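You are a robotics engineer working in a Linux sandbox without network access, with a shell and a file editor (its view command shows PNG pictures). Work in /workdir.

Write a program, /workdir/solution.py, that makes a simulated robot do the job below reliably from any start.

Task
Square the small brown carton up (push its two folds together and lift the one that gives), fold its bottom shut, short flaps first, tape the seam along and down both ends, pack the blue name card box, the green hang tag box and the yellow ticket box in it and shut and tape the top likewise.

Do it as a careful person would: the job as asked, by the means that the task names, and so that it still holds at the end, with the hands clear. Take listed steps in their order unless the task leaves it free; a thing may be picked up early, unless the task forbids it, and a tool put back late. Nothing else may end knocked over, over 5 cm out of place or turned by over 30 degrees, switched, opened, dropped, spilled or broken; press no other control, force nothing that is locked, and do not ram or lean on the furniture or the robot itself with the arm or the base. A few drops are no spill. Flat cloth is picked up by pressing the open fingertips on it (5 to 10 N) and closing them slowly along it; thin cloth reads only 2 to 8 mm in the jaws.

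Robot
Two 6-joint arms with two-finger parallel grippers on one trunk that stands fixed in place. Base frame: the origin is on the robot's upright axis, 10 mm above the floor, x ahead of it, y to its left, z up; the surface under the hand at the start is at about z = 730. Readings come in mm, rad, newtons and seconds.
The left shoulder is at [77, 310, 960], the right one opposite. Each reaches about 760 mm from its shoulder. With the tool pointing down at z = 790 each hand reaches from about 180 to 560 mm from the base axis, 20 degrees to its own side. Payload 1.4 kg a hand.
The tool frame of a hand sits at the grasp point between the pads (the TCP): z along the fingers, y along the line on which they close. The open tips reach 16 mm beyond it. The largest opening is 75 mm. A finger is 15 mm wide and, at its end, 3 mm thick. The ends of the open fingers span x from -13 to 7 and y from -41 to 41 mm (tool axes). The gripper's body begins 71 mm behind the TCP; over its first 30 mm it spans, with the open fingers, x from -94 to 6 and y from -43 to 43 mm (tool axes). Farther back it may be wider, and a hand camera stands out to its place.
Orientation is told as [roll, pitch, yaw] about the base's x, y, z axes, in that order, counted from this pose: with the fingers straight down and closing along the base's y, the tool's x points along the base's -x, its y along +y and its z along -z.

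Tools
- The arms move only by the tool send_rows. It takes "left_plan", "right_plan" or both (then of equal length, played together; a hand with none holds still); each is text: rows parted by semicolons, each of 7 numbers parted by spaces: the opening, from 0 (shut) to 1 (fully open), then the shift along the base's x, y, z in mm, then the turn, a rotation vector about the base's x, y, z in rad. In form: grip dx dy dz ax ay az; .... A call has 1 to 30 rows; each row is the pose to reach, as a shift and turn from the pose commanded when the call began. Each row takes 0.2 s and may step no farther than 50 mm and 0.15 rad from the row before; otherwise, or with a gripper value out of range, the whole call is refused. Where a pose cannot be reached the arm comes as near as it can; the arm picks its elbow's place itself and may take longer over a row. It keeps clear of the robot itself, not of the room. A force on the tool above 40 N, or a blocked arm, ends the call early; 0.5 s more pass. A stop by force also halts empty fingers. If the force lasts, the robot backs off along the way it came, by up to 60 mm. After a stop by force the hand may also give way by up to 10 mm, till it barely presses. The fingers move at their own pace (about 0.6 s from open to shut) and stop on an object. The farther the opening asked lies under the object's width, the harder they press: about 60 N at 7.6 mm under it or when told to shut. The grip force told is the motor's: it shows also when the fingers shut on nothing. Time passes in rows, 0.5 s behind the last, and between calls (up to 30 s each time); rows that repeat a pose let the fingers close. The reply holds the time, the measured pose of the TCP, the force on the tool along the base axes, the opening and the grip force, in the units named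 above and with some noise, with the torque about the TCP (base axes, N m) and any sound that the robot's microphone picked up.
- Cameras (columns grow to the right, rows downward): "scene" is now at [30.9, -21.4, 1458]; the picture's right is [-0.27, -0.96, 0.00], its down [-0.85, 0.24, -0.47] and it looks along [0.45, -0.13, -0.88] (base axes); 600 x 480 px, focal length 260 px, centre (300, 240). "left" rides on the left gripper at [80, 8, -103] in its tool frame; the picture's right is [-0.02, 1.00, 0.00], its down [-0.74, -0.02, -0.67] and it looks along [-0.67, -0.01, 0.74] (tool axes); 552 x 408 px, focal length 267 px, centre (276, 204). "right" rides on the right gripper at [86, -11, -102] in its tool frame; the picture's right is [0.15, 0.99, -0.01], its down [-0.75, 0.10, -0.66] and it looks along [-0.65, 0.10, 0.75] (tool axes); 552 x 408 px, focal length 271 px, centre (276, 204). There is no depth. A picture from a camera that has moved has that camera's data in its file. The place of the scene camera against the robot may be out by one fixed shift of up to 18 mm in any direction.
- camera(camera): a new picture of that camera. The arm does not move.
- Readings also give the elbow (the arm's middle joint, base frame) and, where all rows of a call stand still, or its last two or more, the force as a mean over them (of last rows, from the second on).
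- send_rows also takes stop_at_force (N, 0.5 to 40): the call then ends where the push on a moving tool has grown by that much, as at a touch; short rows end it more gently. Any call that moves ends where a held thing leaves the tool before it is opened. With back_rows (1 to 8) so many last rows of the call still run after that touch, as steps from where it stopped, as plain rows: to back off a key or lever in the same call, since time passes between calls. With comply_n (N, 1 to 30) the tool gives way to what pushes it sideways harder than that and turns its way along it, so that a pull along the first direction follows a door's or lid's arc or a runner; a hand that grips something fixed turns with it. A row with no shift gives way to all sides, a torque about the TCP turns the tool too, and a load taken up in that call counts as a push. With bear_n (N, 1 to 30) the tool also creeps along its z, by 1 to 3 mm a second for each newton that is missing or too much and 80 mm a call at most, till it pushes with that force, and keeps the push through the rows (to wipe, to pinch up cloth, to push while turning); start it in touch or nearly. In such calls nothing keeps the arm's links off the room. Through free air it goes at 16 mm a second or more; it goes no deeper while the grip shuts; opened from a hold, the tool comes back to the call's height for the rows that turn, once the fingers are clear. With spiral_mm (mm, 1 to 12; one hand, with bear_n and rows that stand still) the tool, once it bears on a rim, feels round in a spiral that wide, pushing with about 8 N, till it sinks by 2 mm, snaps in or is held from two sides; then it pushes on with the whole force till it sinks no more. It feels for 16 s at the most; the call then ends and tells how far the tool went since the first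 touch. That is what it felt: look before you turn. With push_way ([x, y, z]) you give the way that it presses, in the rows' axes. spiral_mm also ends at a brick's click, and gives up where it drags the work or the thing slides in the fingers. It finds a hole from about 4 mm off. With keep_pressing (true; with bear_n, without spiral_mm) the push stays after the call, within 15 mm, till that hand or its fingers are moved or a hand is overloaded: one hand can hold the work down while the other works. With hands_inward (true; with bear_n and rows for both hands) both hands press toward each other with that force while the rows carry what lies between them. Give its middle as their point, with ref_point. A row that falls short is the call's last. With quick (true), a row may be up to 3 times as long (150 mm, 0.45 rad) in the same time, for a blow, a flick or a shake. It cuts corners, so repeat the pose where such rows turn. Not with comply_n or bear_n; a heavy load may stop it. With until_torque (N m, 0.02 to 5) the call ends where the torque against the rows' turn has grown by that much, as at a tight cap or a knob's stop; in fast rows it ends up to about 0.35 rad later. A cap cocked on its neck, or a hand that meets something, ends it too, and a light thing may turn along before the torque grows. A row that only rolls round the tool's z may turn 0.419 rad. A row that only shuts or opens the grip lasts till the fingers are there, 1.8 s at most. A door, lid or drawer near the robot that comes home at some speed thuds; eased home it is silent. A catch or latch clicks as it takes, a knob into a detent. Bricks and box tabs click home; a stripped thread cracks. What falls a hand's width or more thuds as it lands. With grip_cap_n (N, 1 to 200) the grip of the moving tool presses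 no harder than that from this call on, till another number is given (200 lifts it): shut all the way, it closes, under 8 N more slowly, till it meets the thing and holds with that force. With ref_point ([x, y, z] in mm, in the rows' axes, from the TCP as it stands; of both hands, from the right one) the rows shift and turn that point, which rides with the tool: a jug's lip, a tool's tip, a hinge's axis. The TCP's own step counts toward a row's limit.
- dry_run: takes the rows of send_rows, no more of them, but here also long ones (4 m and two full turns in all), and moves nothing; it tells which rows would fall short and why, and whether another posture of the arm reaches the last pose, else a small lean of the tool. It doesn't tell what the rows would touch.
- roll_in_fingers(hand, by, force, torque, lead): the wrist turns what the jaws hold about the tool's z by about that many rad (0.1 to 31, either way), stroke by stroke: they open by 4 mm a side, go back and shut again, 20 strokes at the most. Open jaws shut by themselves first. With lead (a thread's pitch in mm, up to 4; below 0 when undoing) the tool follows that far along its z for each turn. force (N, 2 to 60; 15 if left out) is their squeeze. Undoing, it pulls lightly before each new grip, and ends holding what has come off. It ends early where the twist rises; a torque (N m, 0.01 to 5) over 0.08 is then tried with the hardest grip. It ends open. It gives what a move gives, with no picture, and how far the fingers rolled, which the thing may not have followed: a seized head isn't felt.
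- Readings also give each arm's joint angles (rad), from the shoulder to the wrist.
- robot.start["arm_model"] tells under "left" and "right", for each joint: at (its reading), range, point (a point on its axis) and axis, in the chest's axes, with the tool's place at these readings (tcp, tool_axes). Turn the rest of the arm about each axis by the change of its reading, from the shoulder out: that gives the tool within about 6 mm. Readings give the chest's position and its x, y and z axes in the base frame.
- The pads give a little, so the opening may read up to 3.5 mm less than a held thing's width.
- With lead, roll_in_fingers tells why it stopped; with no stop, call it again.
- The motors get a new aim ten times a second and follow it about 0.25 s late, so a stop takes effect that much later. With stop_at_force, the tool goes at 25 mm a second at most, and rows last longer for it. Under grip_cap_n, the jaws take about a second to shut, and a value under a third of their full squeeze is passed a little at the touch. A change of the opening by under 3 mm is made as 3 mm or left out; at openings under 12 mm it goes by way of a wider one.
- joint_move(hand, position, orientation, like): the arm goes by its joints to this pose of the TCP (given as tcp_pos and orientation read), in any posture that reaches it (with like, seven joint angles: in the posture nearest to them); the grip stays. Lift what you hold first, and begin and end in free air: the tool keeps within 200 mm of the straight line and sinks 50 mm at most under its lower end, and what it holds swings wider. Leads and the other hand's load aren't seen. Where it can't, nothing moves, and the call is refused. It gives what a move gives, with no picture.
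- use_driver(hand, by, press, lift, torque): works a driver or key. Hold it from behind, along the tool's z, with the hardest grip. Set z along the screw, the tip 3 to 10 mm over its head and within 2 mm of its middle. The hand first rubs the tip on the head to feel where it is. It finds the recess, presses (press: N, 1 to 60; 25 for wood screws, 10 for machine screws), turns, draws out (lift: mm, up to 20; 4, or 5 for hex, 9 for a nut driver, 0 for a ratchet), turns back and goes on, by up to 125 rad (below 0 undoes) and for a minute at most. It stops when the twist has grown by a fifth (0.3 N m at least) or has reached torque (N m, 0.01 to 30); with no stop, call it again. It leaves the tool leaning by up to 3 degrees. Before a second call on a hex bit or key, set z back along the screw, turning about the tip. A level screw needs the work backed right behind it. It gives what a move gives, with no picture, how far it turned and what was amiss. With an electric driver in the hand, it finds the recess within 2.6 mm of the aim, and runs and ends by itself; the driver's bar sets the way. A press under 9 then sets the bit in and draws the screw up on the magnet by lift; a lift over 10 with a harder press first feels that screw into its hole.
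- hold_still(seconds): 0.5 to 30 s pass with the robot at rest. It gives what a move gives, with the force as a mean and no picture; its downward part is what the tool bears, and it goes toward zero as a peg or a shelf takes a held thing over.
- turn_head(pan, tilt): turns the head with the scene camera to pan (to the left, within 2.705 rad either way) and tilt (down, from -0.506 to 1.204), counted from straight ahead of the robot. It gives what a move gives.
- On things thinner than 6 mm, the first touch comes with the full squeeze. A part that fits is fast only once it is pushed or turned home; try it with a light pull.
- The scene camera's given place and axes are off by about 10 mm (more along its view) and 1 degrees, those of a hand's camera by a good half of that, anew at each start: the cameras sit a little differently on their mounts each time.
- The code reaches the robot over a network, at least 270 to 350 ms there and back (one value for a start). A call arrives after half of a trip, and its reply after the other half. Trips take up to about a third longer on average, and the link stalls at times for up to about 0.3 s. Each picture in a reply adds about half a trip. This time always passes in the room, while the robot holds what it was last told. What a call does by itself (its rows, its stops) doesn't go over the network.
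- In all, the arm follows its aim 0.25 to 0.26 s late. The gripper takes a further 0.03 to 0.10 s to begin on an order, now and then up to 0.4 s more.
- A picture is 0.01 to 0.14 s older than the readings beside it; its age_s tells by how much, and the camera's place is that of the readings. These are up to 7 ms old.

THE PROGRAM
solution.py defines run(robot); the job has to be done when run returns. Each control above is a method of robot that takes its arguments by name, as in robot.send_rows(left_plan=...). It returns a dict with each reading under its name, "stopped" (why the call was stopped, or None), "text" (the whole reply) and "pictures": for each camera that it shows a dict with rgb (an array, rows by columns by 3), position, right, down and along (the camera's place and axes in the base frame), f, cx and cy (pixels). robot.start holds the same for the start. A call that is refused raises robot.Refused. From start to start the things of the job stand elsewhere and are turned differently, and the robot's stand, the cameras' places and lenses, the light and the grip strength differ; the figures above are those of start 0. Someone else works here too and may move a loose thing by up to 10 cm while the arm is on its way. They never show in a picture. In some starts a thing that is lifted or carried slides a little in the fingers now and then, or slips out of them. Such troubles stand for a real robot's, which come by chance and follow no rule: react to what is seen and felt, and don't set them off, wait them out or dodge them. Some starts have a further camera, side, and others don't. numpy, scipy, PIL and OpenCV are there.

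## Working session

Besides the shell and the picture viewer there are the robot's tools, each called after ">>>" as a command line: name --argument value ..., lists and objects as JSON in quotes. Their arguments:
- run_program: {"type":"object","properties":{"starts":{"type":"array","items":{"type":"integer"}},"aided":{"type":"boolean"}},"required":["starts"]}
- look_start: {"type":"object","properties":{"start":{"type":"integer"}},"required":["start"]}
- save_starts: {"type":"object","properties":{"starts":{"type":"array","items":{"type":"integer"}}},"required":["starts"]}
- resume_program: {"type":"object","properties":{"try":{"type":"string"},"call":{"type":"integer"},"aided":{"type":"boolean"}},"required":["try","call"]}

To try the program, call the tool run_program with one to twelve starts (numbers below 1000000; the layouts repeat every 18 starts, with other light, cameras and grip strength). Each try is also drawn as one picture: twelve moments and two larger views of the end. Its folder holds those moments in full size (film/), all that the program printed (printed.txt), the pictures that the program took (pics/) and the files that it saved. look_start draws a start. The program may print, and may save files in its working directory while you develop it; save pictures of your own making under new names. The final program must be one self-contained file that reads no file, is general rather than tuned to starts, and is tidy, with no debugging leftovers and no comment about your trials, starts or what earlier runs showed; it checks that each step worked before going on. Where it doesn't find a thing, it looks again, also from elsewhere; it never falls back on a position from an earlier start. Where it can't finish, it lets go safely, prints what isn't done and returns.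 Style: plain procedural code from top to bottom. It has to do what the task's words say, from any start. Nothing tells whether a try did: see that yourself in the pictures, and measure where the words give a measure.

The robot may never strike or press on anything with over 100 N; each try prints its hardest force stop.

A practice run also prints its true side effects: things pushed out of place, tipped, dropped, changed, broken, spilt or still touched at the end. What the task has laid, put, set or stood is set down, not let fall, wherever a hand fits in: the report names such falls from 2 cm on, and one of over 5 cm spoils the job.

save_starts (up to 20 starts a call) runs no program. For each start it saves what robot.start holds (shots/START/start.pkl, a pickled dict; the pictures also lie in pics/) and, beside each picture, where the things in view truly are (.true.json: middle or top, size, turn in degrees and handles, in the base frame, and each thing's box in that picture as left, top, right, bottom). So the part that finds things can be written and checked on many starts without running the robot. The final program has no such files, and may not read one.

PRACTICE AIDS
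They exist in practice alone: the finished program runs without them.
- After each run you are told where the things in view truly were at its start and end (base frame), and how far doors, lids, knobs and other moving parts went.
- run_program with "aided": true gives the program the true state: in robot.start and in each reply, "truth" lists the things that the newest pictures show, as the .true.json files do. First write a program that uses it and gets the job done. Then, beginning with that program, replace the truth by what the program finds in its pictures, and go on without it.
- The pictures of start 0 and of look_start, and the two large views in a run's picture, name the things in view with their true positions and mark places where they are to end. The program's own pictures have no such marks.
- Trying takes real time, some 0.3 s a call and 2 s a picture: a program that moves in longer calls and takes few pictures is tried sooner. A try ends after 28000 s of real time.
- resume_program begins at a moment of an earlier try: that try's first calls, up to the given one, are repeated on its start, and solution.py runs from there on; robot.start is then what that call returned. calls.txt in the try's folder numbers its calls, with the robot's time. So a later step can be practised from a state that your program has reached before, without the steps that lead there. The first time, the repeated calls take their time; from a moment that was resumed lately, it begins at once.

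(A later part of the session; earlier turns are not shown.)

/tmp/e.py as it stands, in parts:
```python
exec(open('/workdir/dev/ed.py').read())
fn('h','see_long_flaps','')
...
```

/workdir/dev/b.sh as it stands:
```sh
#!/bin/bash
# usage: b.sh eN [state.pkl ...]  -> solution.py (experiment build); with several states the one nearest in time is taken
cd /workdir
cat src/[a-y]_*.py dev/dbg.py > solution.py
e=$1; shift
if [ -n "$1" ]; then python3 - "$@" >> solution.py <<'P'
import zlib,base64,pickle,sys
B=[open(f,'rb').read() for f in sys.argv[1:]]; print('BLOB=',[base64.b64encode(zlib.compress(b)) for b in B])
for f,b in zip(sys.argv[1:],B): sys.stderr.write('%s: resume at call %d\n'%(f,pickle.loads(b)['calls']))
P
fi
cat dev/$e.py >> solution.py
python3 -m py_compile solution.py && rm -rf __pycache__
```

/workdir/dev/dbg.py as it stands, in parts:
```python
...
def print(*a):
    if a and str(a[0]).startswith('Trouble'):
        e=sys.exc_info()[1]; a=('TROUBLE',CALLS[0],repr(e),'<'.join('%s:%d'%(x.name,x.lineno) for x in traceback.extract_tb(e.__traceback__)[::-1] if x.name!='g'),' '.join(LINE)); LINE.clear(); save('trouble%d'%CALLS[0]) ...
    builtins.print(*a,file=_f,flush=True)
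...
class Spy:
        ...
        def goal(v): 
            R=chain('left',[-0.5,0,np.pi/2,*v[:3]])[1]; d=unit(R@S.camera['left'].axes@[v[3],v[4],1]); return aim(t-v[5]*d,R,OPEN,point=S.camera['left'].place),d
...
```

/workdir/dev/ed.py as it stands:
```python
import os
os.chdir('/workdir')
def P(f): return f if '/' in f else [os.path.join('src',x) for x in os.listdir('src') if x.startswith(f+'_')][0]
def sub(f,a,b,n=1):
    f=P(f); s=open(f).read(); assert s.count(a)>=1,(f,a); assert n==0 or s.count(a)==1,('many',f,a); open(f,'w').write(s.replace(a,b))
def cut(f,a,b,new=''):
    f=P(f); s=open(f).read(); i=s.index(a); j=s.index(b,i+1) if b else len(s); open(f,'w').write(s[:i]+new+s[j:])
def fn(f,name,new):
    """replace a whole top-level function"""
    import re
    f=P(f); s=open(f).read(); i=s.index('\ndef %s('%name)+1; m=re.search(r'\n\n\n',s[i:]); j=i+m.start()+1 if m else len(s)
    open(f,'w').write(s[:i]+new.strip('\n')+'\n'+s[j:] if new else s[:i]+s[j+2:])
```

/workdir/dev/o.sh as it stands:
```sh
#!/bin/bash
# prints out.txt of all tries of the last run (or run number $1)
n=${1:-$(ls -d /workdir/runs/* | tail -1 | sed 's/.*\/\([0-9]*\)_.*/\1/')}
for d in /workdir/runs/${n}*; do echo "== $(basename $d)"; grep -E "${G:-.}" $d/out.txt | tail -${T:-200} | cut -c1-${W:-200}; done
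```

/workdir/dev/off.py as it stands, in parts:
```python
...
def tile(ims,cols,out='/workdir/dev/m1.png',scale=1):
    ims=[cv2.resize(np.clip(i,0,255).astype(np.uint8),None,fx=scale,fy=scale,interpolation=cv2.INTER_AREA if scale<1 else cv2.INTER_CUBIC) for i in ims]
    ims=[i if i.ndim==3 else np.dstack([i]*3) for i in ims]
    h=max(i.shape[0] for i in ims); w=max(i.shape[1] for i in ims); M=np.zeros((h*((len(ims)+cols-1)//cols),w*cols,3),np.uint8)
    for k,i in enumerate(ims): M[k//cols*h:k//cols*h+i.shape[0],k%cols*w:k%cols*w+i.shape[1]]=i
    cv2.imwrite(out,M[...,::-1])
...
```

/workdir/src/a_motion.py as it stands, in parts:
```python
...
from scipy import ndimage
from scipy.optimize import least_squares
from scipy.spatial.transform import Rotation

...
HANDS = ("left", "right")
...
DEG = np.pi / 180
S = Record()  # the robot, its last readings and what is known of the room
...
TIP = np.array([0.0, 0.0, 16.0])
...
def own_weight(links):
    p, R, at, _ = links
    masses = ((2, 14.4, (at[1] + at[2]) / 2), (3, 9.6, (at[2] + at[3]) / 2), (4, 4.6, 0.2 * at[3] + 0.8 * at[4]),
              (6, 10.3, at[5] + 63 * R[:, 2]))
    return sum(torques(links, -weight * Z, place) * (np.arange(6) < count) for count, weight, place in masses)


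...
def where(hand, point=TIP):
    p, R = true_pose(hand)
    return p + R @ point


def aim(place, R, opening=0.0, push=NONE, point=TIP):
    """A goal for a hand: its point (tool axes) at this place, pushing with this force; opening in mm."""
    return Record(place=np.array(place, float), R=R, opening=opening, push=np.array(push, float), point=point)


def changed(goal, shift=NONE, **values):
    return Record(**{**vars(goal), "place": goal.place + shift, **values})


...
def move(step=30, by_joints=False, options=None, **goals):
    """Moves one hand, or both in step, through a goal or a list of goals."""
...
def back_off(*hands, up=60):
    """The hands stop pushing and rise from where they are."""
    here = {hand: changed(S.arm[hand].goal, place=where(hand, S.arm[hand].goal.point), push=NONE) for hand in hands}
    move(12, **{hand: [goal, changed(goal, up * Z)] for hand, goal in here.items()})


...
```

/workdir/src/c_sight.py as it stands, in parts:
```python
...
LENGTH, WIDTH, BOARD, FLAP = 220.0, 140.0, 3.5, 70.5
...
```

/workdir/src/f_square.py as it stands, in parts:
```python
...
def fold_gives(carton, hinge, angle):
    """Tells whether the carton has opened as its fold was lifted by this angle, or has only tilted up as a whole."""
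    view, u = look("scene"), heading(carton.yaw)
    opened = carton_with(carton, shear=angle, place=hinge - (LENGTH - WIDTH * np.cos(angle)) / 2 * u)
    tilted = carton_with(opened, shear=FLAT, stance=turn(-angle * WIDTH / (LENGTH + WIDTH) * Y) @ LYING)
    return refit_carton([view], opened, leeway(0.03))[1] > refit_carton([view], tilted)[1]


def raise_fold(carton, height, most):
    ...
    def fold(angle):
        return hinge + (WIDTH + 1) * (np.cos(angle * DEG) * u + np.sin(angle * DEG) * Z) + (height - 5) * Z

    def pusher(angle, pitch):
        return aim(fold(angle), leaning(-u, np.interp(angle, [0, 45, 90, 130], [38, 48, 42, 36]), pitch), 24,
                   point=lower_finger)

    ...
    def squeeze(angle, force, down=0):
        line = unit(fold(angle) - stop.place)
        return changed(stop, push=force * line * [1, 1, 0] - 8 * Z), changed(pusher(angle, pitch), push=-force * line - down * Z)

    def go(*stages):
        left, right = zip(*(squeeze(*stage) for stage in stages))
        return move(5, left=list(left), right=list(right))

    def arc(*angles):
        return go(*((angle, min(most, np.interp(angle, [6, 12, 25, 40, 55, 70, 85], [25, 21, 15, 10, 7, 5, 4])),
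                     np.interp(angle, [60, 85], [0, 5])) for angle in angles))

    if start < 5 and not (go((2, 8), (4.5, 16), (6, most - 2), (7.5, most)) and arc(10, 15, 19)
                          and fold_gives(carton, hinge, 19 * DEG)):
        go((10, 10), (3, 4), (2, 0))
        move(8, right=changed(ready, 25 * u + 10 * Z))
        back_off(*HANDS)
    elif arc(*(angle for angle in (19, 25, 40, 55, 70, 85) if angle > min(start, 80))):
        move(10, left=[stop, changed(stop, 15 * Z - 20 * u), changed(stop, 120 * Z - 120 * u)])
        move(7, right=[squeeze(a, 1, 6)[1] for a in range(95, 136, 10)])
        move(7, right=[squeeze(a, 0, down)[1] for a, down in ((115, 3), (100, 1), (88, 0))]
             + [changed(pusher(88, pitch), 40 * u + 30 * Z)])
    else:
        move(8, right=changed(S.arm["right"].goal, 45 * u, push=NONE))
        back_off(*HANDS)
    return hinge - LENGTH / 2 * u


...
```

>>> resume_program --try "079_start62" --call 63 --aided true

```text
start 62: the program ran to its end; ended at 293 s after 66 calls; force stops 0; side effects: small carton right is still touched; small carton back is still touched; picture: runs/093_start62/film.png
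truly, at the start (base frame, mm): small brown carton middle [371.0, -106.0, 740.0], turned -82.0 degrees; blue name card box middle [249.0, 232.0, 756.0], turned -115.0 degrees; small brown carton inside top [332.0, -112.0, 811.0], turned -82.0 degrees; green hang tag box middle [436.0, 98.0, 756.0], turned 95.0 degrees; yellow ticket box middle [438.0, 277.0, 756.0], turned 11.0 degrees; small brown carton left bottom flap middle [288.0, -77.0, 746.0], turned to 0.0 degrees (shut 90.0, open 0.0); small brown carton front bottom flap middle [290.0, -118.0, 740.0], turned to 0.0 degrees (shut 90.0, open 0.0); small brown carton left wall middle [365.0, -66.0, 746.0], turned to 2.0 degrees (shut 90.0, open 0.0); small brown carton back bottom flap middle [310.0, -256.0, 749.0], turned to 0.0 degrees (shut 90.0, open 0.0); small brown carton left top flap middle [442.0, -55.0, 746.0], turned to 0.0 degrees (shut 90.0, open 0.0); small brown carton back wall middle [391.0, -244.0, 749.0], turned to 178.0 degrees (shut 90.0, open 0.0); small brown carton front top flap middle [451.0, -94.0, 740.0], turned to 0.0 degrees (shut 90.0, open 0.0); small brown carton back top flap middle [471.0, -233.0, 749.0], turned to 0.0 degrees (shut 90.0, open 0.0); leaflet middle [681.0, -78.0, 871.0], turned -79.0 degrees
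truly, at the end (base frame, mm): blue name card box middle [249.0, 232.0, 756.0], turned -115.0 degrees; small brown carton inside top [330.0, -393.0, 875.0], turned -165.0 degrees; green hang tag box middle [578.0, 207.0, 756.0], turned 170.0 degrees; yellow ticket box middle [438.0, 277.0, 756.0], turned 11.0 degrees; small brown carton right wall middle [255.0, -488.0, 1031.0], turned to 2.0 degrees (shut 90.0, open 0.0); small brown carton back wall middle [273.0, -480.0, 995.0], turned to 178.0 degrees (shut 90.0, open 0.0); small brown carton right bottom flap middle [198.0, -439.0, 1014.0], turned to -0.0 degrees (shut 90.0, open 0.0); small brown carton back bottom flap middle [213.0, -428.0, 977.0], turned to -0.0 degrees (shut 90.0, open 0.0); small brown carton back top flap middle [333.0, -532.0, 1013.0], turned to 0.0 degrees (shut 90.0, open 0.0); small brown carton front bottom flap middle [259.0, -420.0, 845.0], turned to 1.6 degrees (shut 90.0, open 0.0); small brown carton left wall middle [336.0, -464.0, 827.0], turned to 2.0 degrees (shut 90.0, open 0.0); small brown carton left bottom flap middle [280.0, -414.0, 811.0], turned to -1.4 degrees (shut 90.0, open 0.0); small brown carton left top flap middle [393.0, -513.0, 844.0], turned to -0.7 degrees (shut 90.0, open 0.0); red tape gun middle [468.0, -507.0, 767.0], turned 16.0 degrees
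truly, parts that move: small brown carton left bottom flap turns from 90 (shut) to 0 (open) degrees: 0 at the start, -2.4 to 0 on the way, -1.4 at the end; small brown carton front bottom flap turns from 90 (shut) to 0 (open) degrees: 0 at the start, 0 to 3 on the way, 1.6 at the end; small brown carton left wall turns from 90 (shut) to 0 (open) degrees: 2 at the start, 2 to 2 on the way, 2 at the end; small brown carton back bottom flap turns from 90 (shut) to 0 (open) degrees: 0 at the start, 0 to 0 on the way, -0 at the end; small brown carton left top flap turns from 90 (shut) to 0 (open) degrees: 0 at the start, -0.8 to 0 on the way, -0.7 at the end; small brown carton back wall turns from 90 (shut) to 0 (open) degrees: 178 at the start, 178 to 178 on the way, 178 at the end; small brown carton front top flap turns from 90 (shut) to 0 (open) degrees: 0 at the start, 0 to 0.1 on the way, 0.1 at the end; small brown carton back top flap turns from 90 (shut) to 0 (open) degrees: 0 at the start, 0 to 0 on the way, 0 at the end
```

```bash
cd /workdir && dev/o.sh
```

```text
== 093_start62
STEP 3 squaring the carton up call 63 t 157.8 cpu 0
RAISE_FOLD 63
  check 66 raise_fold 0.64 0
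GIVES 77 False 0.35 0.38 span 300.0 z [2 73] sh=2
TROUBLE 89 Failed('the carton is not found') locate_carton:1257<square_up:1532<carry_out:2272 
TROUBLE 101 Failed('the carton is not found') locate_carton:1257<look_afresh:2258<carry_out:2271 
TROUBLE 113 Failed('the carton is not found') locate_carton:1257<look_afresh:2258<carry_out:2271 
TROUBLE 125 Failed('the carton is not found') locate_carton:1257<look_afresh:2258<carry_out:2271 
FAILED 126 Failed('squaring the carton up') steps:2365<main:2462<run:2375
## 129 crash  fb=2 sh=2
```

```bash
cd /workdir && ls runs/093_start62/pics | tr '\n' ' '; ls runs/093_start62/film | tr '\n' ' '; python3 - <<'EOF'
exec(open('dev/off.py').read())
g=sorted(glob.glob('runs/093_start62/pics/*scene.png')); h=sorted(glob.glob('runs/092_start62/pics/*.png')); print([x[-14:] for x in h[-5:]])
R=lambda x: cv2.imread(x)[...,::-1]
big=lambda x: cv2.resize(R(x)[100:300,170:450],None,fx=2,fy=2,interpolation=cv2.INTER_CUBIC)
g=[x for x in g if int(x.split('/')[-1][:3])>0]
tile([big(g[-18]),R(g[-17])[:408],big(h[-4]),R(h[-2])],2)
EOF
```

```text
085_scene.json 085_scene.png 088_scene.json 088_scene.png 101_scene.json 101_scene.png 108_scene.json 108_scene.png 110_scene.json 110_scene.png 113_scene.json 113_scene.png 115_scene.json 115_scene.png 120_scene.json 120_scene.png 122_scene.json 122_scene.png 125_scene.json 125_scene.png 127_scene.json 127_scene.png 132_scene.json 132_scene.png 134_scene.json 134_scene.png 137_scene.json 137_scene.png 139_scene.json 139_scene.png 144_scene.json 144_scene.png 146_scene.json 146_scene.png 149_scene.json 149_scene.png 151_scene.json 151_scene.png 152_scene.json 152_scene.png 153_left.json 153_left.png 154_right.json 154_right.png 00_158s.png 01_167s.png 02_188s.png 03_206s.png 04_216s.png 05_230s.png 06_239s.png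 07_253s.png 08_262s.png 09_278s.png 10_291s.png 11_293s.png ['/084_scene.png', '/101_scene.png', 's/102_left.png', '/103_right.png', '/113_scene.png']
```

View /workdir/dev/m1.png

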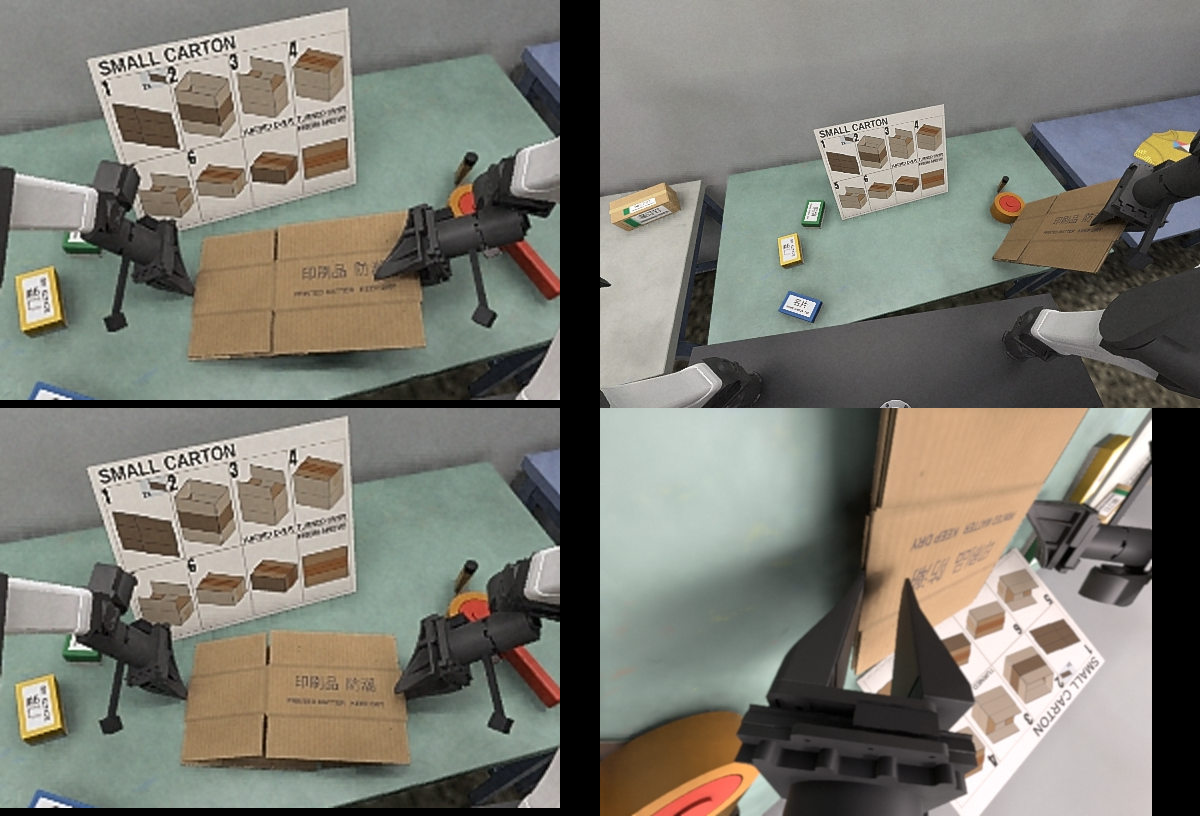

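```bash
cd /workdir && python3 - <<'EOF'
exec(open('/workdir/dev/ed.py').read())
sub('a','from scipy.optimize import least_squares\n','')
sub('a','    p, R, at, _ = links','    _, R, at, _ = links')
cut('f','''    if start < 5 and not (go(''','''    return hinge - LENGTH''','''    def on_both_folds(angle):
        return np.linalg.norm(fold(angle) - stop.place) - np.linalg.norm(where("right", lower_finger) - where("left")) < 24

    begun = start >= 5 or (go((2, 8), (4.5, 16), (6, most - 2), (7.5, most)) and on_both_folds(7.5) and arc(10, 15, 19)
                           and on_both_folds(19) and fold_gives(carton, hinge, 19 * DEG))
    if begun and arc(*(angle for angle in (19, 25, 40, 55, 70, 85) if angle > min(start, 80))):
        move(10, left=[stop, changed(stop, 15 * Z - 20 * u), changed(stop, 120 * Z - 120 * u)])
        move(7, right=[squeeze(a, 1, 6)[1] for a in range(95, 136, 10)])
        move(7, right=[squeeze(a, 0, down)[1] for a, down in ((115, 3), (100, 1), (88, 0))]
             + [changed(pusher(88, pitch), 40 * u + 30 * Z)])
    else:
        wide = aim(where("right", lower_finger), S.arm["right"].goal.R, 64, point=TIP - 32 * Y)
        clear = ready.place + 25 * u + 8 * Z
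        move(8, left=[stop, stop], right=[wide, changed(wide, place=clear)])
        back_off(*HANDS)
''')
EOF
dev/b.sh e44 runs/079_start62/state_03.pkl
```

```text
runs/079_start62/state_03.pkl: resume at call 63
```

>>> resume_program --try "079_start62" --call 63 --aided true

```text
start 62: the program ran to its end; ended at 459 s after 114 calls; force stops 0; side effects: none; picture: runs/094_start62/film.png
truly, at the start (base frame, mm): small brown carton middle [371.0, -106.0, 740.0], turned -82.0 degrees; blue name card box middle [249.0, 232.0, 756.0], turned -115.0 degrees; small brown carton inside top [332.0, -112.0, 811.0], turned -82.0 degrees; green hang tag box middle [436.0, 98.0, 756.0], turned 95.0 degrees; yellow ticket box middle [438.0, 277.0, 756.0], turned 11.0 degrees; small brown carton left bottom flap middle [288.0, -77.0, 746.0], turned to 0.0 degrees (shut 90.0, open 0.0); small brown carton front bottom flap middle [290.0, -118.0, 740.0], turned to 0.0 degrees (shut 90.0, open 0.0); small brown carton left wall middle [365.0, -66.0, 746.0], turned to 2.0 degrees (shut 90.0, open 0.0); small brown carton back bottom flap middle [310.0, -256.0, 749.0], turned to 0.0 degrees (shut 90.0, open 0.0); small brown carton left top flap middle [442.0, -55.0, 746.0], turned to 0.0 degrees (shut 90.0, open 0.0); small brown carton back wall middle [391.0, -244.0, 749.0], turned to 178.0 degrees (shut 90.0, open 0.0); small brown carton front top flap middle [451.0, -94.0, 740.0], turned to 0.0 degrees (shut 90.0, open 0.0); small brown carton back top flap middle [471.0, -233.0, 749.0], turned to 0.0 degrees (shut 90.0, open 0.0); leaflet middle [681.0, -78.0, 871.0], turned -79.0 degrees
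truly, at the end (base frame, mm): small brown carton middle [348.0, 19.0, 854.0], turned -91.0 degrees; blue name card box middle [249.0, 232.0, 756.0], turned -115.0 degrees; small brown carton inside top [420.0, 18.0, 894.0], turned -91.0 degrees; green hang tag box middle [578.0, 207.0, 756.0], turned 170.0 degrees; yellow ticket box middle [438.0, 277.0, 756.0], turned 11.0 degrees; red tape gun middle [468.0, -506.0, 767.0], turned 16.0 degrees; small brown carton left bottom flap middle [421.0, 116.0, 932.0], turned to 0.1 degrees (shut 90.0, open 0.0); small brown carton right bottom flap middle [417.0, -107.0, 932.0], turned to 0.1 degrees (shut 90.0, open 0.0); small brown carton left wall middle [421.0, 116.0, 854.0], turned to 79.1 degrees (shut 90.0, open 0.0)
truly, parts that move: small brown carton left bottom flap turns from 90 (shut) to 0 (open) degrees: 0 at the start, 0 to 0.1 on the way, 0.1 at the end; small brown carton front bottom flap turns from 90 (shut) to 0 (open) degrees: 0 at the start, 0 to 1.1 on the way, 1 at the end; small brown carton left wall turns from 90 (shut) to 0 (open) degrees: 2 at the start, 2 to 135 on the way, 79.1 at the end; small brown carton back bottom flap turns from 90 (shut) to 0 (open) degrees: 0 at the start, -0.5 to 7.3 on the way, 0.8 at the end; small brown carton left top flap turns from 90 (shut) to 0 (open) degrees: 0 at the start, -0.2 to 0 on the way, -0.1 at the end; small brown carton back wall turns from 90 (shut) to 0 (open) degrees: 178 at the start, 45 to 178 on the way, 100.9 at the end; small brown carton front top flap turns from 90 (shut) to 0 (open) degrees: 0 at the start, 0 to 0.3 on the way, 0.2 at the end; small brown carton back top flap turns from 90 (shut) to 0 (open) degrees: 0 at the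 start, 0 to 0.8 on the way, 0.7 at the end
```

```bash
cd /workdir && dev/o.sh
```

```text
== 094_start62
STEP 3 squaring the carton up call 63 t 157.8 cpu 0
RAISE_FOLD 63
  check 66 raise_fold 0.64 0
SEE 83 LYING [389 -158] yaw -101 sh 3 0.71  | sh=2
SEE 84 LYING [389 -158] yaw -101 sh 3 0.72  | sh=2
  check 87 square_up 0.57 1
SEE 93 LYING [388 -139] yaw -100 sh 3 0.77  | sh=2
RAISE_FOLD 93
  check 96 raise_fold 0.73 0
SEE 112 LYING [376 -187] yaw -95 sh 2 0.69  | sh=2
SEE 113 LYING [376 -187] yaw -95 sh 2 0.71  | sh=2
  check 116 square_up 0.60 1
SEE 122 LYING [390 -140] yaw -99 sh 2 0.62  | sh=2
RAISE_FOLD 122
  check 125 raise_fold 0.60 0
GIVES 136 False 0.35 0.65 span 350.8 z [1 43] sh=2
SEE 141 LYING [393 -126] yaw -99 sh 3 0.81  | sh=2
SEE 142 LYING [393 -126] yaw -99 sh 3 0.80  | sh=2
RAISE_FOLD 142
  check 145 raise_fold 0.80 0
GIVES 158 True 0.72 0.40 span 346.3 z [1 50] sh=19
SEE 166 LYING [404 -74] yaw -98 sh 80 0.71  | 
STEP 4 standing it bottom up call 166 t 424.7 cpu 9
CARRY_CARTON 166
  check 169 bring_carton 0.58 5
SEE 177 BOTTOM_UP [423 7] yaw -90 sh 76 0.58  | C[348 19 854] y-91 t90 sh=79
DONE call 177 t 458.3
```

```bash
cd /workdir; dev/b.sh full
```

```text
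(no output)
```

>>> run_program --starts '[63,64,65,66,67,68,69,70,71,54,55,60]' --aided true

```text
start 63: the program ran to its end; ended at 976 s after 359 calls; force stops 0; side effects: none; picture: runs/095_start63/film.png
truly, at the start (base frame, mm): blue name card box middle [612.0, -72.0, 754.0], turned -65.0 degrees; small brown carton inside top [341.0, -234.0, 809.0], turned -93.0 degrees; green hang tag box middle [375.0, -29.0, 754.0], turned -94.0 degrees; yellow ticket box middle [490.0, -11.0, 754.0], turned -97.0 degrees; small brown carton front bottom flap middle [300.0, -232.0, 737.0], turned to 0.0 degrees (shut 90.0, open 0.0); small brown carton left bottom flap middle [306.0, -192.0, 744.0], turned to 0.0 degrees (shut 90.0, open 0.0); small brown carton back bottom flap middle [292.0, -371.0, 746.0], turned to 0.0 degrees (shut 90.0, open 0.0); small brown carton left wall middle [383.0, -196.0, 744.0], turned to 2.0 degrees (shut 90.0, open 0.0); small brown carton back wall middle [373.0, -376.0, 746.0], turned to 178.0 degrees (shut 90.0, open 0.0); small brown carton left top flap middle [460.0, -200.0, 744.0], turned to 0.0 degrees (shut 90.0, open 0.0); small brown carton front top flap middle [462.0, -240.0, 737.0], turned to 0.0 degrees (shut 90.0, open 0.0); small brown carton back top flap middle [454.0, -380.0, 746.0], turned to 0.0 degrees (shut 90.0, open 0.0); pink sample pad middle [483.0, 763.0, 751.0], turned -96.0 degrees; purple sample pad middle [564.0, 754.0, 751.0], turned -96.0 degrees; pad rest middle [605.0, 750.0, 742.0], turned -96.0 degrees
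truly, at the end (base frame, mm): small brown carton middle [428.0, -71.0, 852.0], turned -3.0 degrees; blue name card box middle [612.0, -71.0, 754.0], turned -65.0 degrees; small brown carton inside top [432.0, 0.0, 892.0], turned -3.0 degrees; green hang tag box middle [390.0, 272.0, 754.0], turned -2.0 degrees; yellow ticket box middle [499.0, 234.0, 754.0], turned -7.0 degrees; red tape gun middle [524.0, -730.0, 764.0], turned 40.0 degrees
truly, parts that move: small brown carton front bottom flap turns from 90 (shut) to 0 (open) degrees: 0 at the start, -4.1 to 90.3 on the way, 47.9 at the end; small brown carton left bottom flap turns from 90 (shut) to 0 (open) degrees: 0 at the start, 0 to 159.1 on the way, 88.6 at the end; small brown carton back bottom flap turns from 90 (shut) to 0 (open) degrees: 0 at the start, -3.9 to 88.7 on the way, 46.3 at the end; small brown carton left wall turns from 90 (shut) to 0 (open) degrees: 2 at the start, 2 to 135 on the way, 87.3 at the end; small brown carton back wall turns from 90 (shut) to 0 (open) degrees: 178 at the start, 45 to 178 on the way, 92.7 at the end; small brown carton left top flap turns from 90 (shut) to 0 (open) degrees: 0 at the start, -0.1 to 0 on the way, -0.1 at the end; small brown carton front top flap turns from 90 (shut) to 0 (open) degrees: 0 at the start, -1 to 2.4 on the way, 0.9 at the end; small brown carton back top flap turns from 90 (shut) to 0 (open) degrees: 0 at the start, -0.9 to 2 on the way, -0 at the end

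start 64: the program ran to its end; ended at 484 s after 225 calls; force stops 0; side effects: none; picture: runs/095_start64/film.png
truly, at the start (base frame, mm): blue name card box middle [427.0, 174.0, 753.0], turned -113.0 degrees; small brown carton inside top [425.0, -19.0, 808.0], turned 164.0 degrees; green hang tag box middle [230.0, 212.0, 753.0], turned 32.0 degrees; yellow ticket box middle [344.0, 302.0, 753.0], turned -26.0 degrees; small brown carton back wall middle [280.0, -19.0, 745.0], turned to 178.0 degrees (shut 90.0, open 0.0); small brown carton back top flap middle [258.0, -98.0, 745.0], turned to 0.0 degrees (shut 90.0, open 0.0); small brown carton back bottom flap middle [302.0, 59.0, 745.0], turned to 0.0 degrees (shut 90.0, open 0.0); small brown carton front top flap middle [393.0, -135.0, 737.0], turned to 0.0 degrees (shut 90.0, open 0.0); small brown carton left wall middle [453.0, -68.0, 743.0], turned to 2.0 degrees (shut 90.0, open 0.0); small brown carton front bottom flap middle [437.0, 21.0, 737.0], turned to 0.0 degrees (shut 90.0, open 0.0); small brown carton left top flap middle [433.0, -142.0, 743.0], turned to 0.0 degrees (shut 90.0, open 0.0); small brown carton left bottom flap middle [474.0, 7.0, 743.0], turned to 0.0 degrees (shut 90.0, open 0.0); leaflet middle [693.0, 11.0, 868.0], turned -83.0 degrees
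truly, at the end (base frame, mm): blue name card box middle [427.0, 174.0, 753.0], turned -113.0 degrees; small brown carton inside top [425.0, -19.0, 808.0], turned 164.0 degrees; green hang tag box middle [230.0, 212.0, 753.0], turned 32.0 degrees; yellow ticket box middle [344.0, 302.0, 753.0], turned -26.0 degrees; small brown carton back bottom flap middle [302.0, 59.0, 745.0], turned to 0.0 degrees (shut 90.0, open 0.0); small brown carton right bottom flap middle [262.0, 66.0, 739.0], turned to -0.0 degrees (shut 90.0, open 0.0); small brown carton front bottom flap middle [437.0, 21.0, 737.0], turned to 0.0 degrees (shut 90.0, open 0.0); small brown carton back wall middle [280.0, -19.0, 745.0], turned to 178.0 degrees (shut 90.0, open 0.0); small brown carton left bottom flap middle [474.0, 7.0, 743.0], turned to 0.0 degrees (shut 90.0, open 0.0); small brown carton left wall middle [453.0, -68.0, 743.0], turned to 2.0 degrees (shut 90.0, open 0.0); small brown carton back top flap middle [258.0, -98.0, 745.0], turned to 0.0 degrees (shut 90.0, open 0.0); small brown carton front top flap middle [393.0, -135.0, 737.0], turned to 0.0 degrees (shut 90.0, open 0.0); red tape gun middle [459.0, -450.0, 764.0], turned -61.0 degrees; small brown carton left top flap middle [433.0, -142.0, 743.0], turned to 0.0 degrees (shut 90.0, open 0.0); leaflet middle [693.0, 11.0, 868.0], turned -83.0 degrees
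truly, parts that move: small brown carton back wall turns from 90 (shut) to 0 (open) degrees: 178 at the start, 178 to 178 on the way, 178 at the end; small brown carton back top flap turns from 90 (shut) to 0 (open) degrees: 0 at the start, 0 to 0 on the way, 0 at the end; small brown carton back bottom flap turns from 90 (shut) to 0 (open) degrees: 0 at the start, 0 to 0 on the way, 0 at the end; small brown carton front top flap turns from 90 (shut) to 0 (open) degrees: 0 at the start, 0 to 0 on the way, 0 at the end; small brown carton left wall turns from 90 (shut) to 0 (open) degrees: 2 at the start, 2 to 2 on the way, 2 at the end; small brown carton front bottom flap turns from 90 (shut) to 0 (open) degrees: 0 at the start, 0 to 0 on the way, 0 at the end; small brown carton left top flap turns from 90 (shut) to 0 (open) degrees: 0 at the start, 0 to 0 on the way, 0 at the end; small brown carton left bottom flap turns from 90 (shut) to 0 (open) degrees: 0 at the start, 0 to 0 on the way, 0 at the end

start 65: the program ran to its end; ended at 1954 s after 717 calls; force stops 2, the hardest at 49 N; side effects: none; picture: runs/095_start65/film.png
truly, at the start (base frame, mm): small brown carton middle [416.0, -164.0, 744.0], turned -85.0 degrees; blue name card box middle [357.0, 25.0, 761.0], turned -24.0 degrees; small brown carton inside top [376.0, -168.0, 816.0], turned -85.0 degrees; green hang tag box middle [495.0, 44.0, 761.0], turned 36.0 degrees; yellow ticket box middle [656.0, 61.0, 761.0], turned -112.0 degrees; small brown carton front bottom flap middle [335.0, -171.0, 744.0], turned to 0.0 degrees (shut 90.0, open 0.0); small brown carton back bottom flap middle [347.0, -311.0, 753.0], turned to 0.0 degrees (shut 90.0, open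 0.0); small brown carton back wall middle [428.0, -303.0, 753.0], turned to 178.0 degrees (shut 90.0, open 0.0); small brown carton left bottom flap middle [335.0, -131.0, 751.0], turned to 0.0 degrees (shut 90.0, open 0.0); small brown carton left wall middle [412.0, -124.0, 751.0], turned to 2.0 degrees (shut 90.0, open 0.0); small brown carton front top flap middle [497.0, -157.0, 744.0], turned to 0.0 degrees (shut 90.0, open 0.0); small brown carton back top flap middle [509.0, -296.0, 753.0], turned to 0.0 degrees (shut 90.0, open 0.0); small brown carton left top flap middle [489.0, -117.0, 751.0], turned to 0.0 degrees (shut 90.0, open 0.0); red tape gun middle [457.0, -535.0, 772.0], turned -6.0 degrees; leaflet middle [796.0, -286.0, 875.0], turned -104.0 degrees
truly, at the end (base frame, mm): small brown carton middle [494.0, 5.0, 790.0], turned -93.0 degrees; blue name card box middle [463.0, 8.0, 768.0], turned -92.0 degrees; yellow ticket box middle [663.0, 57.0, 761.0], turned -113.0 degrees; small brown carton left wall middle [426.0, 116.0, 790.0], turned to 87.4 degrees (shut 90.0, open 0.0); small brown carton front top flap middle [494.0, 5.0, 871.0], turned to -0.5 degrees (shut 90.0, open 0.0); small brown carton left top flap middle [426.0, 116.0, 867.0], turned to 0.4 degrees (shut 90.0, open 0.0); small brown carton left bottom flap middle [426.0, 81.0, 748.0], turned to 89.9 degrees (shut 90.0, open 0.0); small brown carton back wall middle [350.0, 5.0, 790.0], turned to 92.6 degrees (shut 90.0, open 0.0); small brown carton back top flap middle [349.0, 5.0, 871.0], turned to -1.5 degrees (shut 90.0, open 0.0); small brown carton right bottom flap middle [417.0, -71.0, 748.0], turned to 89.9 degrees (shut 90.0, open 0.0); small brown carton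 right wall middle [417.0, -107.0, 790.0], turned to 87.4 degrees (shut 90.0, open 0.0); small brown carton right top flap middle [417.0, -107.0, 867.0], turned to 0.0 degrees (shut 90.0, open 0.0); red tape gun middle [423.0, -544.0, 772.0], turned 25.0 degrees
truly, parts that move: small brown carton front bottom flap turns from 90 (shut) to 0 (open) degrees: 0 at the start, -4.7 to 90.4 on the way, 90.2 at the end; small brown carton back bottom flap turns from 90 (shut) to 0 (open) degrees: 0 at the start, -4.1 to 90.4 on the way, 90.2 at the end; small brown carton back wall turns from 90 (shut) to 0 (open) degrees: 178 at the start, 45 to 178 on the way, 92.6 at the end; small brown carton left bottom flap turns from 90 (shut) to 0 (open) degrees: 0 at the start, 0 to 155.5 on the way, 89.9 at the end; small brown carton left wall turns from 90 (shut) to 0 (open) degrees: 2 at the start, 2 to 135 on the way, 87.4 at the end; small brown carton front top flap turns from 90 (shut) to 0 (open) degrees: 0 at the start, -1 to 2.9 on the way, -0.5 at the end; small brown carton back top flap turns from 90 (shut) to 0 (open) degrees: 0 at the start, -2.2 to 2.1 on the way, -1.5 at the end; small brown carton left top flap turns from 90 (shut) to 0 (open) degrees: 0 at the start, -2.6 to 4.3 on the way, 0.4 at the end

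start 66: the program ran to its end; ended at 2063 s after 825 calls; force stops 0; side effects: none; picture: runs/095_start66/film.png
truly, at the start (base frame, mm): small brown carton middle [437.0, -262.0, 734.0], turned -97.0 degrees; blue name card box middle [439.0, -74.0, 749.0], turned 99.0 degrees; small brown carton inside top [398.0, -257.0, 806.0], turned -97.0 degrees; green hang tag box middle [573.0, 32.0, 749.0], turned -12.0 degrees; yellow ticket box middle [445.0, 60.0, 749.0], turned 146.0 degrees; small brown carton back bottom flap middle [339.0, -391.0, 743.0], turned to 0.0 degrees (shut 90.0, open 0.0); small brown carton back wall middle [419.0, -401.0, 743.0], turned to 178.0 degrees (shut 90.0, open 0.0); small brown carton front bottom flap middle [356.0, -252.0, 734.0], turned to 0.0 degrees (shut 90.0, open 0.0); small brown carton left bottom flap middle [365.0, -213.0, 740.0], turned to 0.0 degrees (shut 90.0, open 0.0); small brown carton left wall middle [442.0, -223.0, 740.0], turned to 2.0 degrees (shut 90.0, open 0.0); small brown carton back top flap middle [500.0, -411.0, 743.0], turned to 0.0 degrees (shut 90.0, open 0.0); small brown carton front top flap middle [517.0, -273.0, 734.0], turned to 0.0 degrees (shut 90.0, open 0.0); small brown carton left top flap middle [519.0, -232.0, 740.0], turned to 0.0 degrees (shut 90.0, open 0.0); red tape gun middle [365.0, -610.0, 761.0], turned 34.0 degrees; leaflet middle [703.0, -302.0, 865.0], turned -92.0 degrees
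truly, at the end (base frame, mm): small brown carton middle [441.0, 110.0, 780.0], turned -8.0 degrees; red tape gun middle [364.0, -610.0, 761.0], turned 35.0 degrees
truly, parts that move: small brown carton back bottom flap turns from 90 (shut) to 0 (open) degrees: 0 at the start, -6.4 to 90.4 on the way, 90 at the end; small brown carton back wall turns from 90 (shut) to 0 (open) degrees: 178 at the start, 45 to 178 on the way, 92.5 at the end; small brown carton front bottom flap turns from 90 (shut) to 0 (open) degrees: 0 at the start, -6.1 to 90.3 on the way, 90 at the end; small brown carton left bottom flap turns from 90 (shut) to 0 (open) degrees: 0 at the start, 0 to 157.5 on the way, 89.7 at the end; small brown carton left wall turns from 90 (shut) to 0 (open) degrees: 2 at the start, 2 to 135 on the way, 87.5 at the end; small brown carton back top flap turns from 90 (shut) to 0 (open) degrees: 0 at the start, -2.1 to 90.3 on the way, 90.3 at the end; small brown carton front top flap turns from 90 (shut) to 0 (open) degrees: 0 at the start, -1 to 90.4 on the way, 90.4 at the end; small brown carton left top flap turns from 90 (shut) to 0 (open) degrees: 0 at the start, -1.8 to 156.3 on the way, 90 at the end

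start 67: the program ran to its end; ended at 542 s after 242 calls; force stops 0; side effects: none; picture: runs/095_start67/film.png
truly, at the start (base frame, mm): small brown carton middle [268.0, -211.0, 742.0], turned -65.0 degrees; blue name card box middle [500.0, -56.0, 756.0], turned -17.0 degrees; small brown carton inside top [232.0, -228.0, 814.0], turned -65.0 degrees; green hang tag box middle [214.0, 105.0, 756.0], turned -149.0 degrees; yellow ticket box middle [347.0, 18.0, 756.0], turned -123.0 degrees; small brown carton back wall middle [328.0, -338.0, 751.0], turned to 178.0 degrees (shut 90.0, open 0.0); small brown carton back top flap middle [401.0, -303.0, 751.0], turned to 0.0 degrees (shut 90.0, open 0.0); small brown carton front top flap middle [342.0, -177.0, 742.0], turned to 0.0 degrees (shut 90.0, open 0.0); small brown carton left top flap middle [321.0, -142.0, 749.0], turned to 0.0 degrees (shut 90.0, open 0.0); small brown carton back bottom flap middle [254.0, -372.0, 751.0], turned to 0.0 degrees (shut 90.0, open 0.0); small brown carton left wall middle [251.0, -175.0, 749.0], turned to 2.0 degrees (shut 90.0, open 0.0); small brown carton front bottom flap middle [194.0, -246.0, 742.0], turned to 0.0 degrees (shut 90.0, open 0.0); small brown carton left bottom flap middle [181.0, -208.0, 749.0], turned to 0.0 degrees (shut 90.0, open 0.0); leaflet middle [696.0, -351.0, 873.0], turned -93.0 degrees; red tape gun middle [385.0, -640.0, 770.0], turned 32.0 degrees
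truly, at the end (base frame, mm): blue name card box middle [500.0, -56.0, 756.0], turned -17.0 degrees; small brown carton inside top [232.0, -228.0, 814.0], turned -65.0 degrees; green hang tag box middle [214.0, 105.0, 756.0], turned -149.0 degrees; yellow ticket box middle [356.0, 256.0, 756.0], turned -6.0 degrees; small brown carton left top flap middle [321.0, -142.0, 749.0], turned to 0.0 degrees (shut 90.0, open 0.0); small brown carton back bottom flap middle [254.0, -372.0, 751.0], turned to 0.0 degrees (shut 90.0, open 0.0); small brown carton front top flap middle [342.0, -177.0, 742.0], turned to 0.0 degrees (shut 90.0, open 0.0); small brown carton back wall middle [328.0, -338.0, 751.0], turned to 178.0 degrees (shut 90.0, open 0.0); small brown carton left wall middle [251.0, -175.0, 749.0], turned to 2.0 degrees (shut 90.0, open 0.0); red tape gun middle [385.0, -640.0, 770.0], turned 32.0 degrees; small brown carton back top flap middle [401.0, -303.0, 751.0], turned to 0.0 degrees (shut 90.0, open 0.0); small brown carton front bottom flap middle [194.0, -246.0, 742.0], turned to 0.0 degrees (shut 90.0, open 0.0); small brown carton left bottom flap middle [181.0, -208.0, 749.0], turned to 0.0 degrees (shut 90.0, open 0.0)
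truly, parts that move: small brown carton back wall turns from 90 (shut) to 0 (open) degrees: 178 at the start, 178 to 178 on the way, 178 at the end; small brown carton back top flap turns from 90 (shut) to 0 (open) degrees: 0 at the start, 0 to 0 on the way, 0 at the end; small brown carton front top flap turns from 90 (shut) to 0 (open) degrees: 0 at the start, 0 to 0 on the way, 0 at the end; small brown carton left top flap turns from 90 (shut) to 0 (open) degrees: 0 at the start, 0 to 0 on the way, 0 at the end; small brown carton back bottom flap turns from 90 (shut) to 0 (open) degrees: 0 at the start, 0 to 0 on the way, 0 at the end; small brown carton left wall turns from 90 (shut) to 0 (open) degrees: 2 at the start, 2 to 2 on the way, 2 at the end; small brown carton front bottom flap turns from 90 (shut) to 0 (open) degrees: 0 at the start, 0 to 0 on the way, 0 at the end; small brown carton left bottom flap turns from 90 (shut) to 0 (open) degrees: 0 at the start, 0 to 0 on the way, 0 at the end

start 68: the program ran to its end; ended at 2014 s after 701 calls; force stops 0; side effects: none; picture: runs/095_start68/film.png
truly, at the start (base frame, mm): blue name card box middle [530.0, -48.0, 767.0], turned 75.0 degrees; small brown carton inside top [496.0, -238.0, 822.0], turned -115.0 degrees; green hang tag box middle [654.0, 31.0, 767.0], turned -136.0 degrees; yellow ticket box middle [401.0, 11.0, 767.0], turned 100.0 degrees; small brown carton back bottom flap middle [399.0, -347.0, 759.0], turned to 0.0 degrees (shut 90.0, open 0.0); small brown carton front bottom flap middle [458.0, -220.0, 750.0], turned to 0.0 degrees (shut 90.0, open 0.0); small brown carton left bottom flap middle [478.0, -185.0, 756.0], turned to 0.0 degrees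 (shut 90.0, open 0.0); small brown carton back wall middle [473.0, -381.0, 759.0], turned to 178.0 degrees (shut 90.0, open 0.0); small brown carton left wall middle [548.0, -218.0, 756.0], turned to 2.0 degrees (shut 90.0, open 0.0); small brown carton back top flap middle [547.0, -415.0, 759.0], turned to 0.0 degrees (shut 90.0, open 0.0); small brown carton front top flap middle [605.0, -288.0, 750.0], turned to 0.0 degrees (shut 90.0, open 0.0); small brown carton left top flap middle [619.0, -250.0, 756.0], turned to 0.0 degrees (shut 90.0, open 0.0)
truly, at the end (base frame, mm): small brown carton middle [496.0, 11.0, 796.0], turned -90.0 degrees; blue name card box middle [458.0, 10.0, 774.0], turned 91.0 degrees; green hang tag box middle [654.0, 36.0, 776.0], turned -137.0 degrees; yellow ticket box middle [387.0, 261.0, 767.0], turned 175.0 degrees; small brown carton front top flap middle [496.0, 11.0, 877.0], turned to -0.1 degrees (shut 90.0, open 0.0); small brown carton left top flap middle [425.0, 119.0, 873.0], turned to 1.1 degrees (shut 90.0, open 0.0); small brown carton right top flap middle [423.0, -104.0, 873.0], turned to 0.0 degrees (shut 90.0, open 0.0); small brown carton left bottom flap middle [426.0, 84.0, 754.0], turned to 89.9 degrees (shut 90.0, open 0.0); small brown carton left wall middle [425.0, 120.0, 796.0], turned to 87.4 degrees (shut 90.0, open 0.0); small brown carton right wall middle [423.0, -104.0, 796.0], turned to 87.4 degrees (shut 90.0, open 0.0); small brown carton right bottom flap middle [422.0, -68.0, 754.0], turned to 89.9 degrees (shut 90.0, open 0.0); small brown carton back top flap middle [353.0, 6.0, 877.0], turned to 0.7 degrees (shut 90.0, open 0.0); small brown carton back wall middle [352.0, 6.0, 796.0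], turned to 92.6 degrees (shut 90.0, open 0.0); leaflet middle [832.0, -293.0, 881.0], turned -92.0 degrees; red tape gun middle [540.0, -545.0, 777.0], turned -90.0 degrees
truly, parts that move: small brown carton back bottom flap turns from 90 (shut) to 0 (open) degrees: 0 at the start, -3.4 to 90.4 on the way, 90.3 at the end; small brown carton front bottom flap turns from 90 (shut) to 0 (open) degrees: 0 at the start, -3.1 to 90.3 on the way, 90.2 at the end; small brown carton left bottom flap turns from 90 (shut) to 0 (open) degrees: 0 at the start, 0 to 158.7 on the way, 89.9 at the end; small brown carton back wall turns from 90 (shut) to 0 (open) degrees: 178 at the start, 45 to 178 on the way, 92.6 at the end; small brown carton left wall turns from 90 (shut) to 0 (open) degrees: 2 at the start, 2 to 135 on the way, 87.4 at the end; small brown carton back top flap turns from 90 (shut) to 0 (open) degrees: 0 at the start, -1 to 2.7 on the way, 0.7 at the end; small brown carton front top flap turns from 90 (shut) to 0 (open) degrees: 0 at the start, -1.5 to 2.3 on the way, -0.1 at the end; small brown carton left top flap turns from 90 (shut) to 0 (open) degrees: 0 at the start, -1.7 to 3.8 on the way, 1.1 at the end

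start 69: the program ran to its end; ended at 1619 s after 627 calls; force stops 2, the hardest at 50 N; side effects: none; picture: runs/095_start69/film.png
truly, at the start (base frame, mm): small brown carton middle [428.0, -238.0, 743.0], turned -18.0 degrees; blue name card box middle [346.0, 56.0, 758.0], turned 31.0 degrees; small brown carton inside top [416.0, -276.0, 815.0], turned -18.0 degrees; green hang tag box middle [474.0, -10.0, 758.0], turned -110.0 degrees; yellow ticket box middle [631.0, -115.0, 758.0], turned 129.0 degrees; small brown carton left bottom flap middle [367.0, -300.0, 749.0], turned to 0.0 degrees (shut 90.0, open 0.0); small brown carton front bottom flap middle [404.0, -316.0, 743.0], turned to 0.0 degrees (shut 90.0, open 0.0); small brown carton left wall middle [390.0, -226.0, 749.0], turned to 2.0 degrees (shut 90.0, open 0.0); small brown carton left top flap middle [413.0, -152.0, 749.0], turned to 0.0 degrees (shut 90.0, open 0.0); small brown carton front top flap middle [453.0, -160.0, 743.0], turned to 0.0 degrees (shut 90.0, open 0.0); small brown carton back bottom flap middle [537.0, -358.0, 752.0], turned to 0.0 degrees (shut 90.0, open 0.0); small brown carton back wall middle [562.0, -280.0, 752.0], turned to 178.0 degrees (shut 90.0, open 0.0); small brown carton back top flap middle [586.0, -203.0, 752.0], turned to 0.0 degrees (shut 90.0, open 0.0); small brown carton right top flap middle [623.0, -218.0, 745.0], turned to -0.0 degrees (shut 90.0, open 0.0); red tape gun middle [438.0, -609.0, 770.0], turned -27.0 degrees
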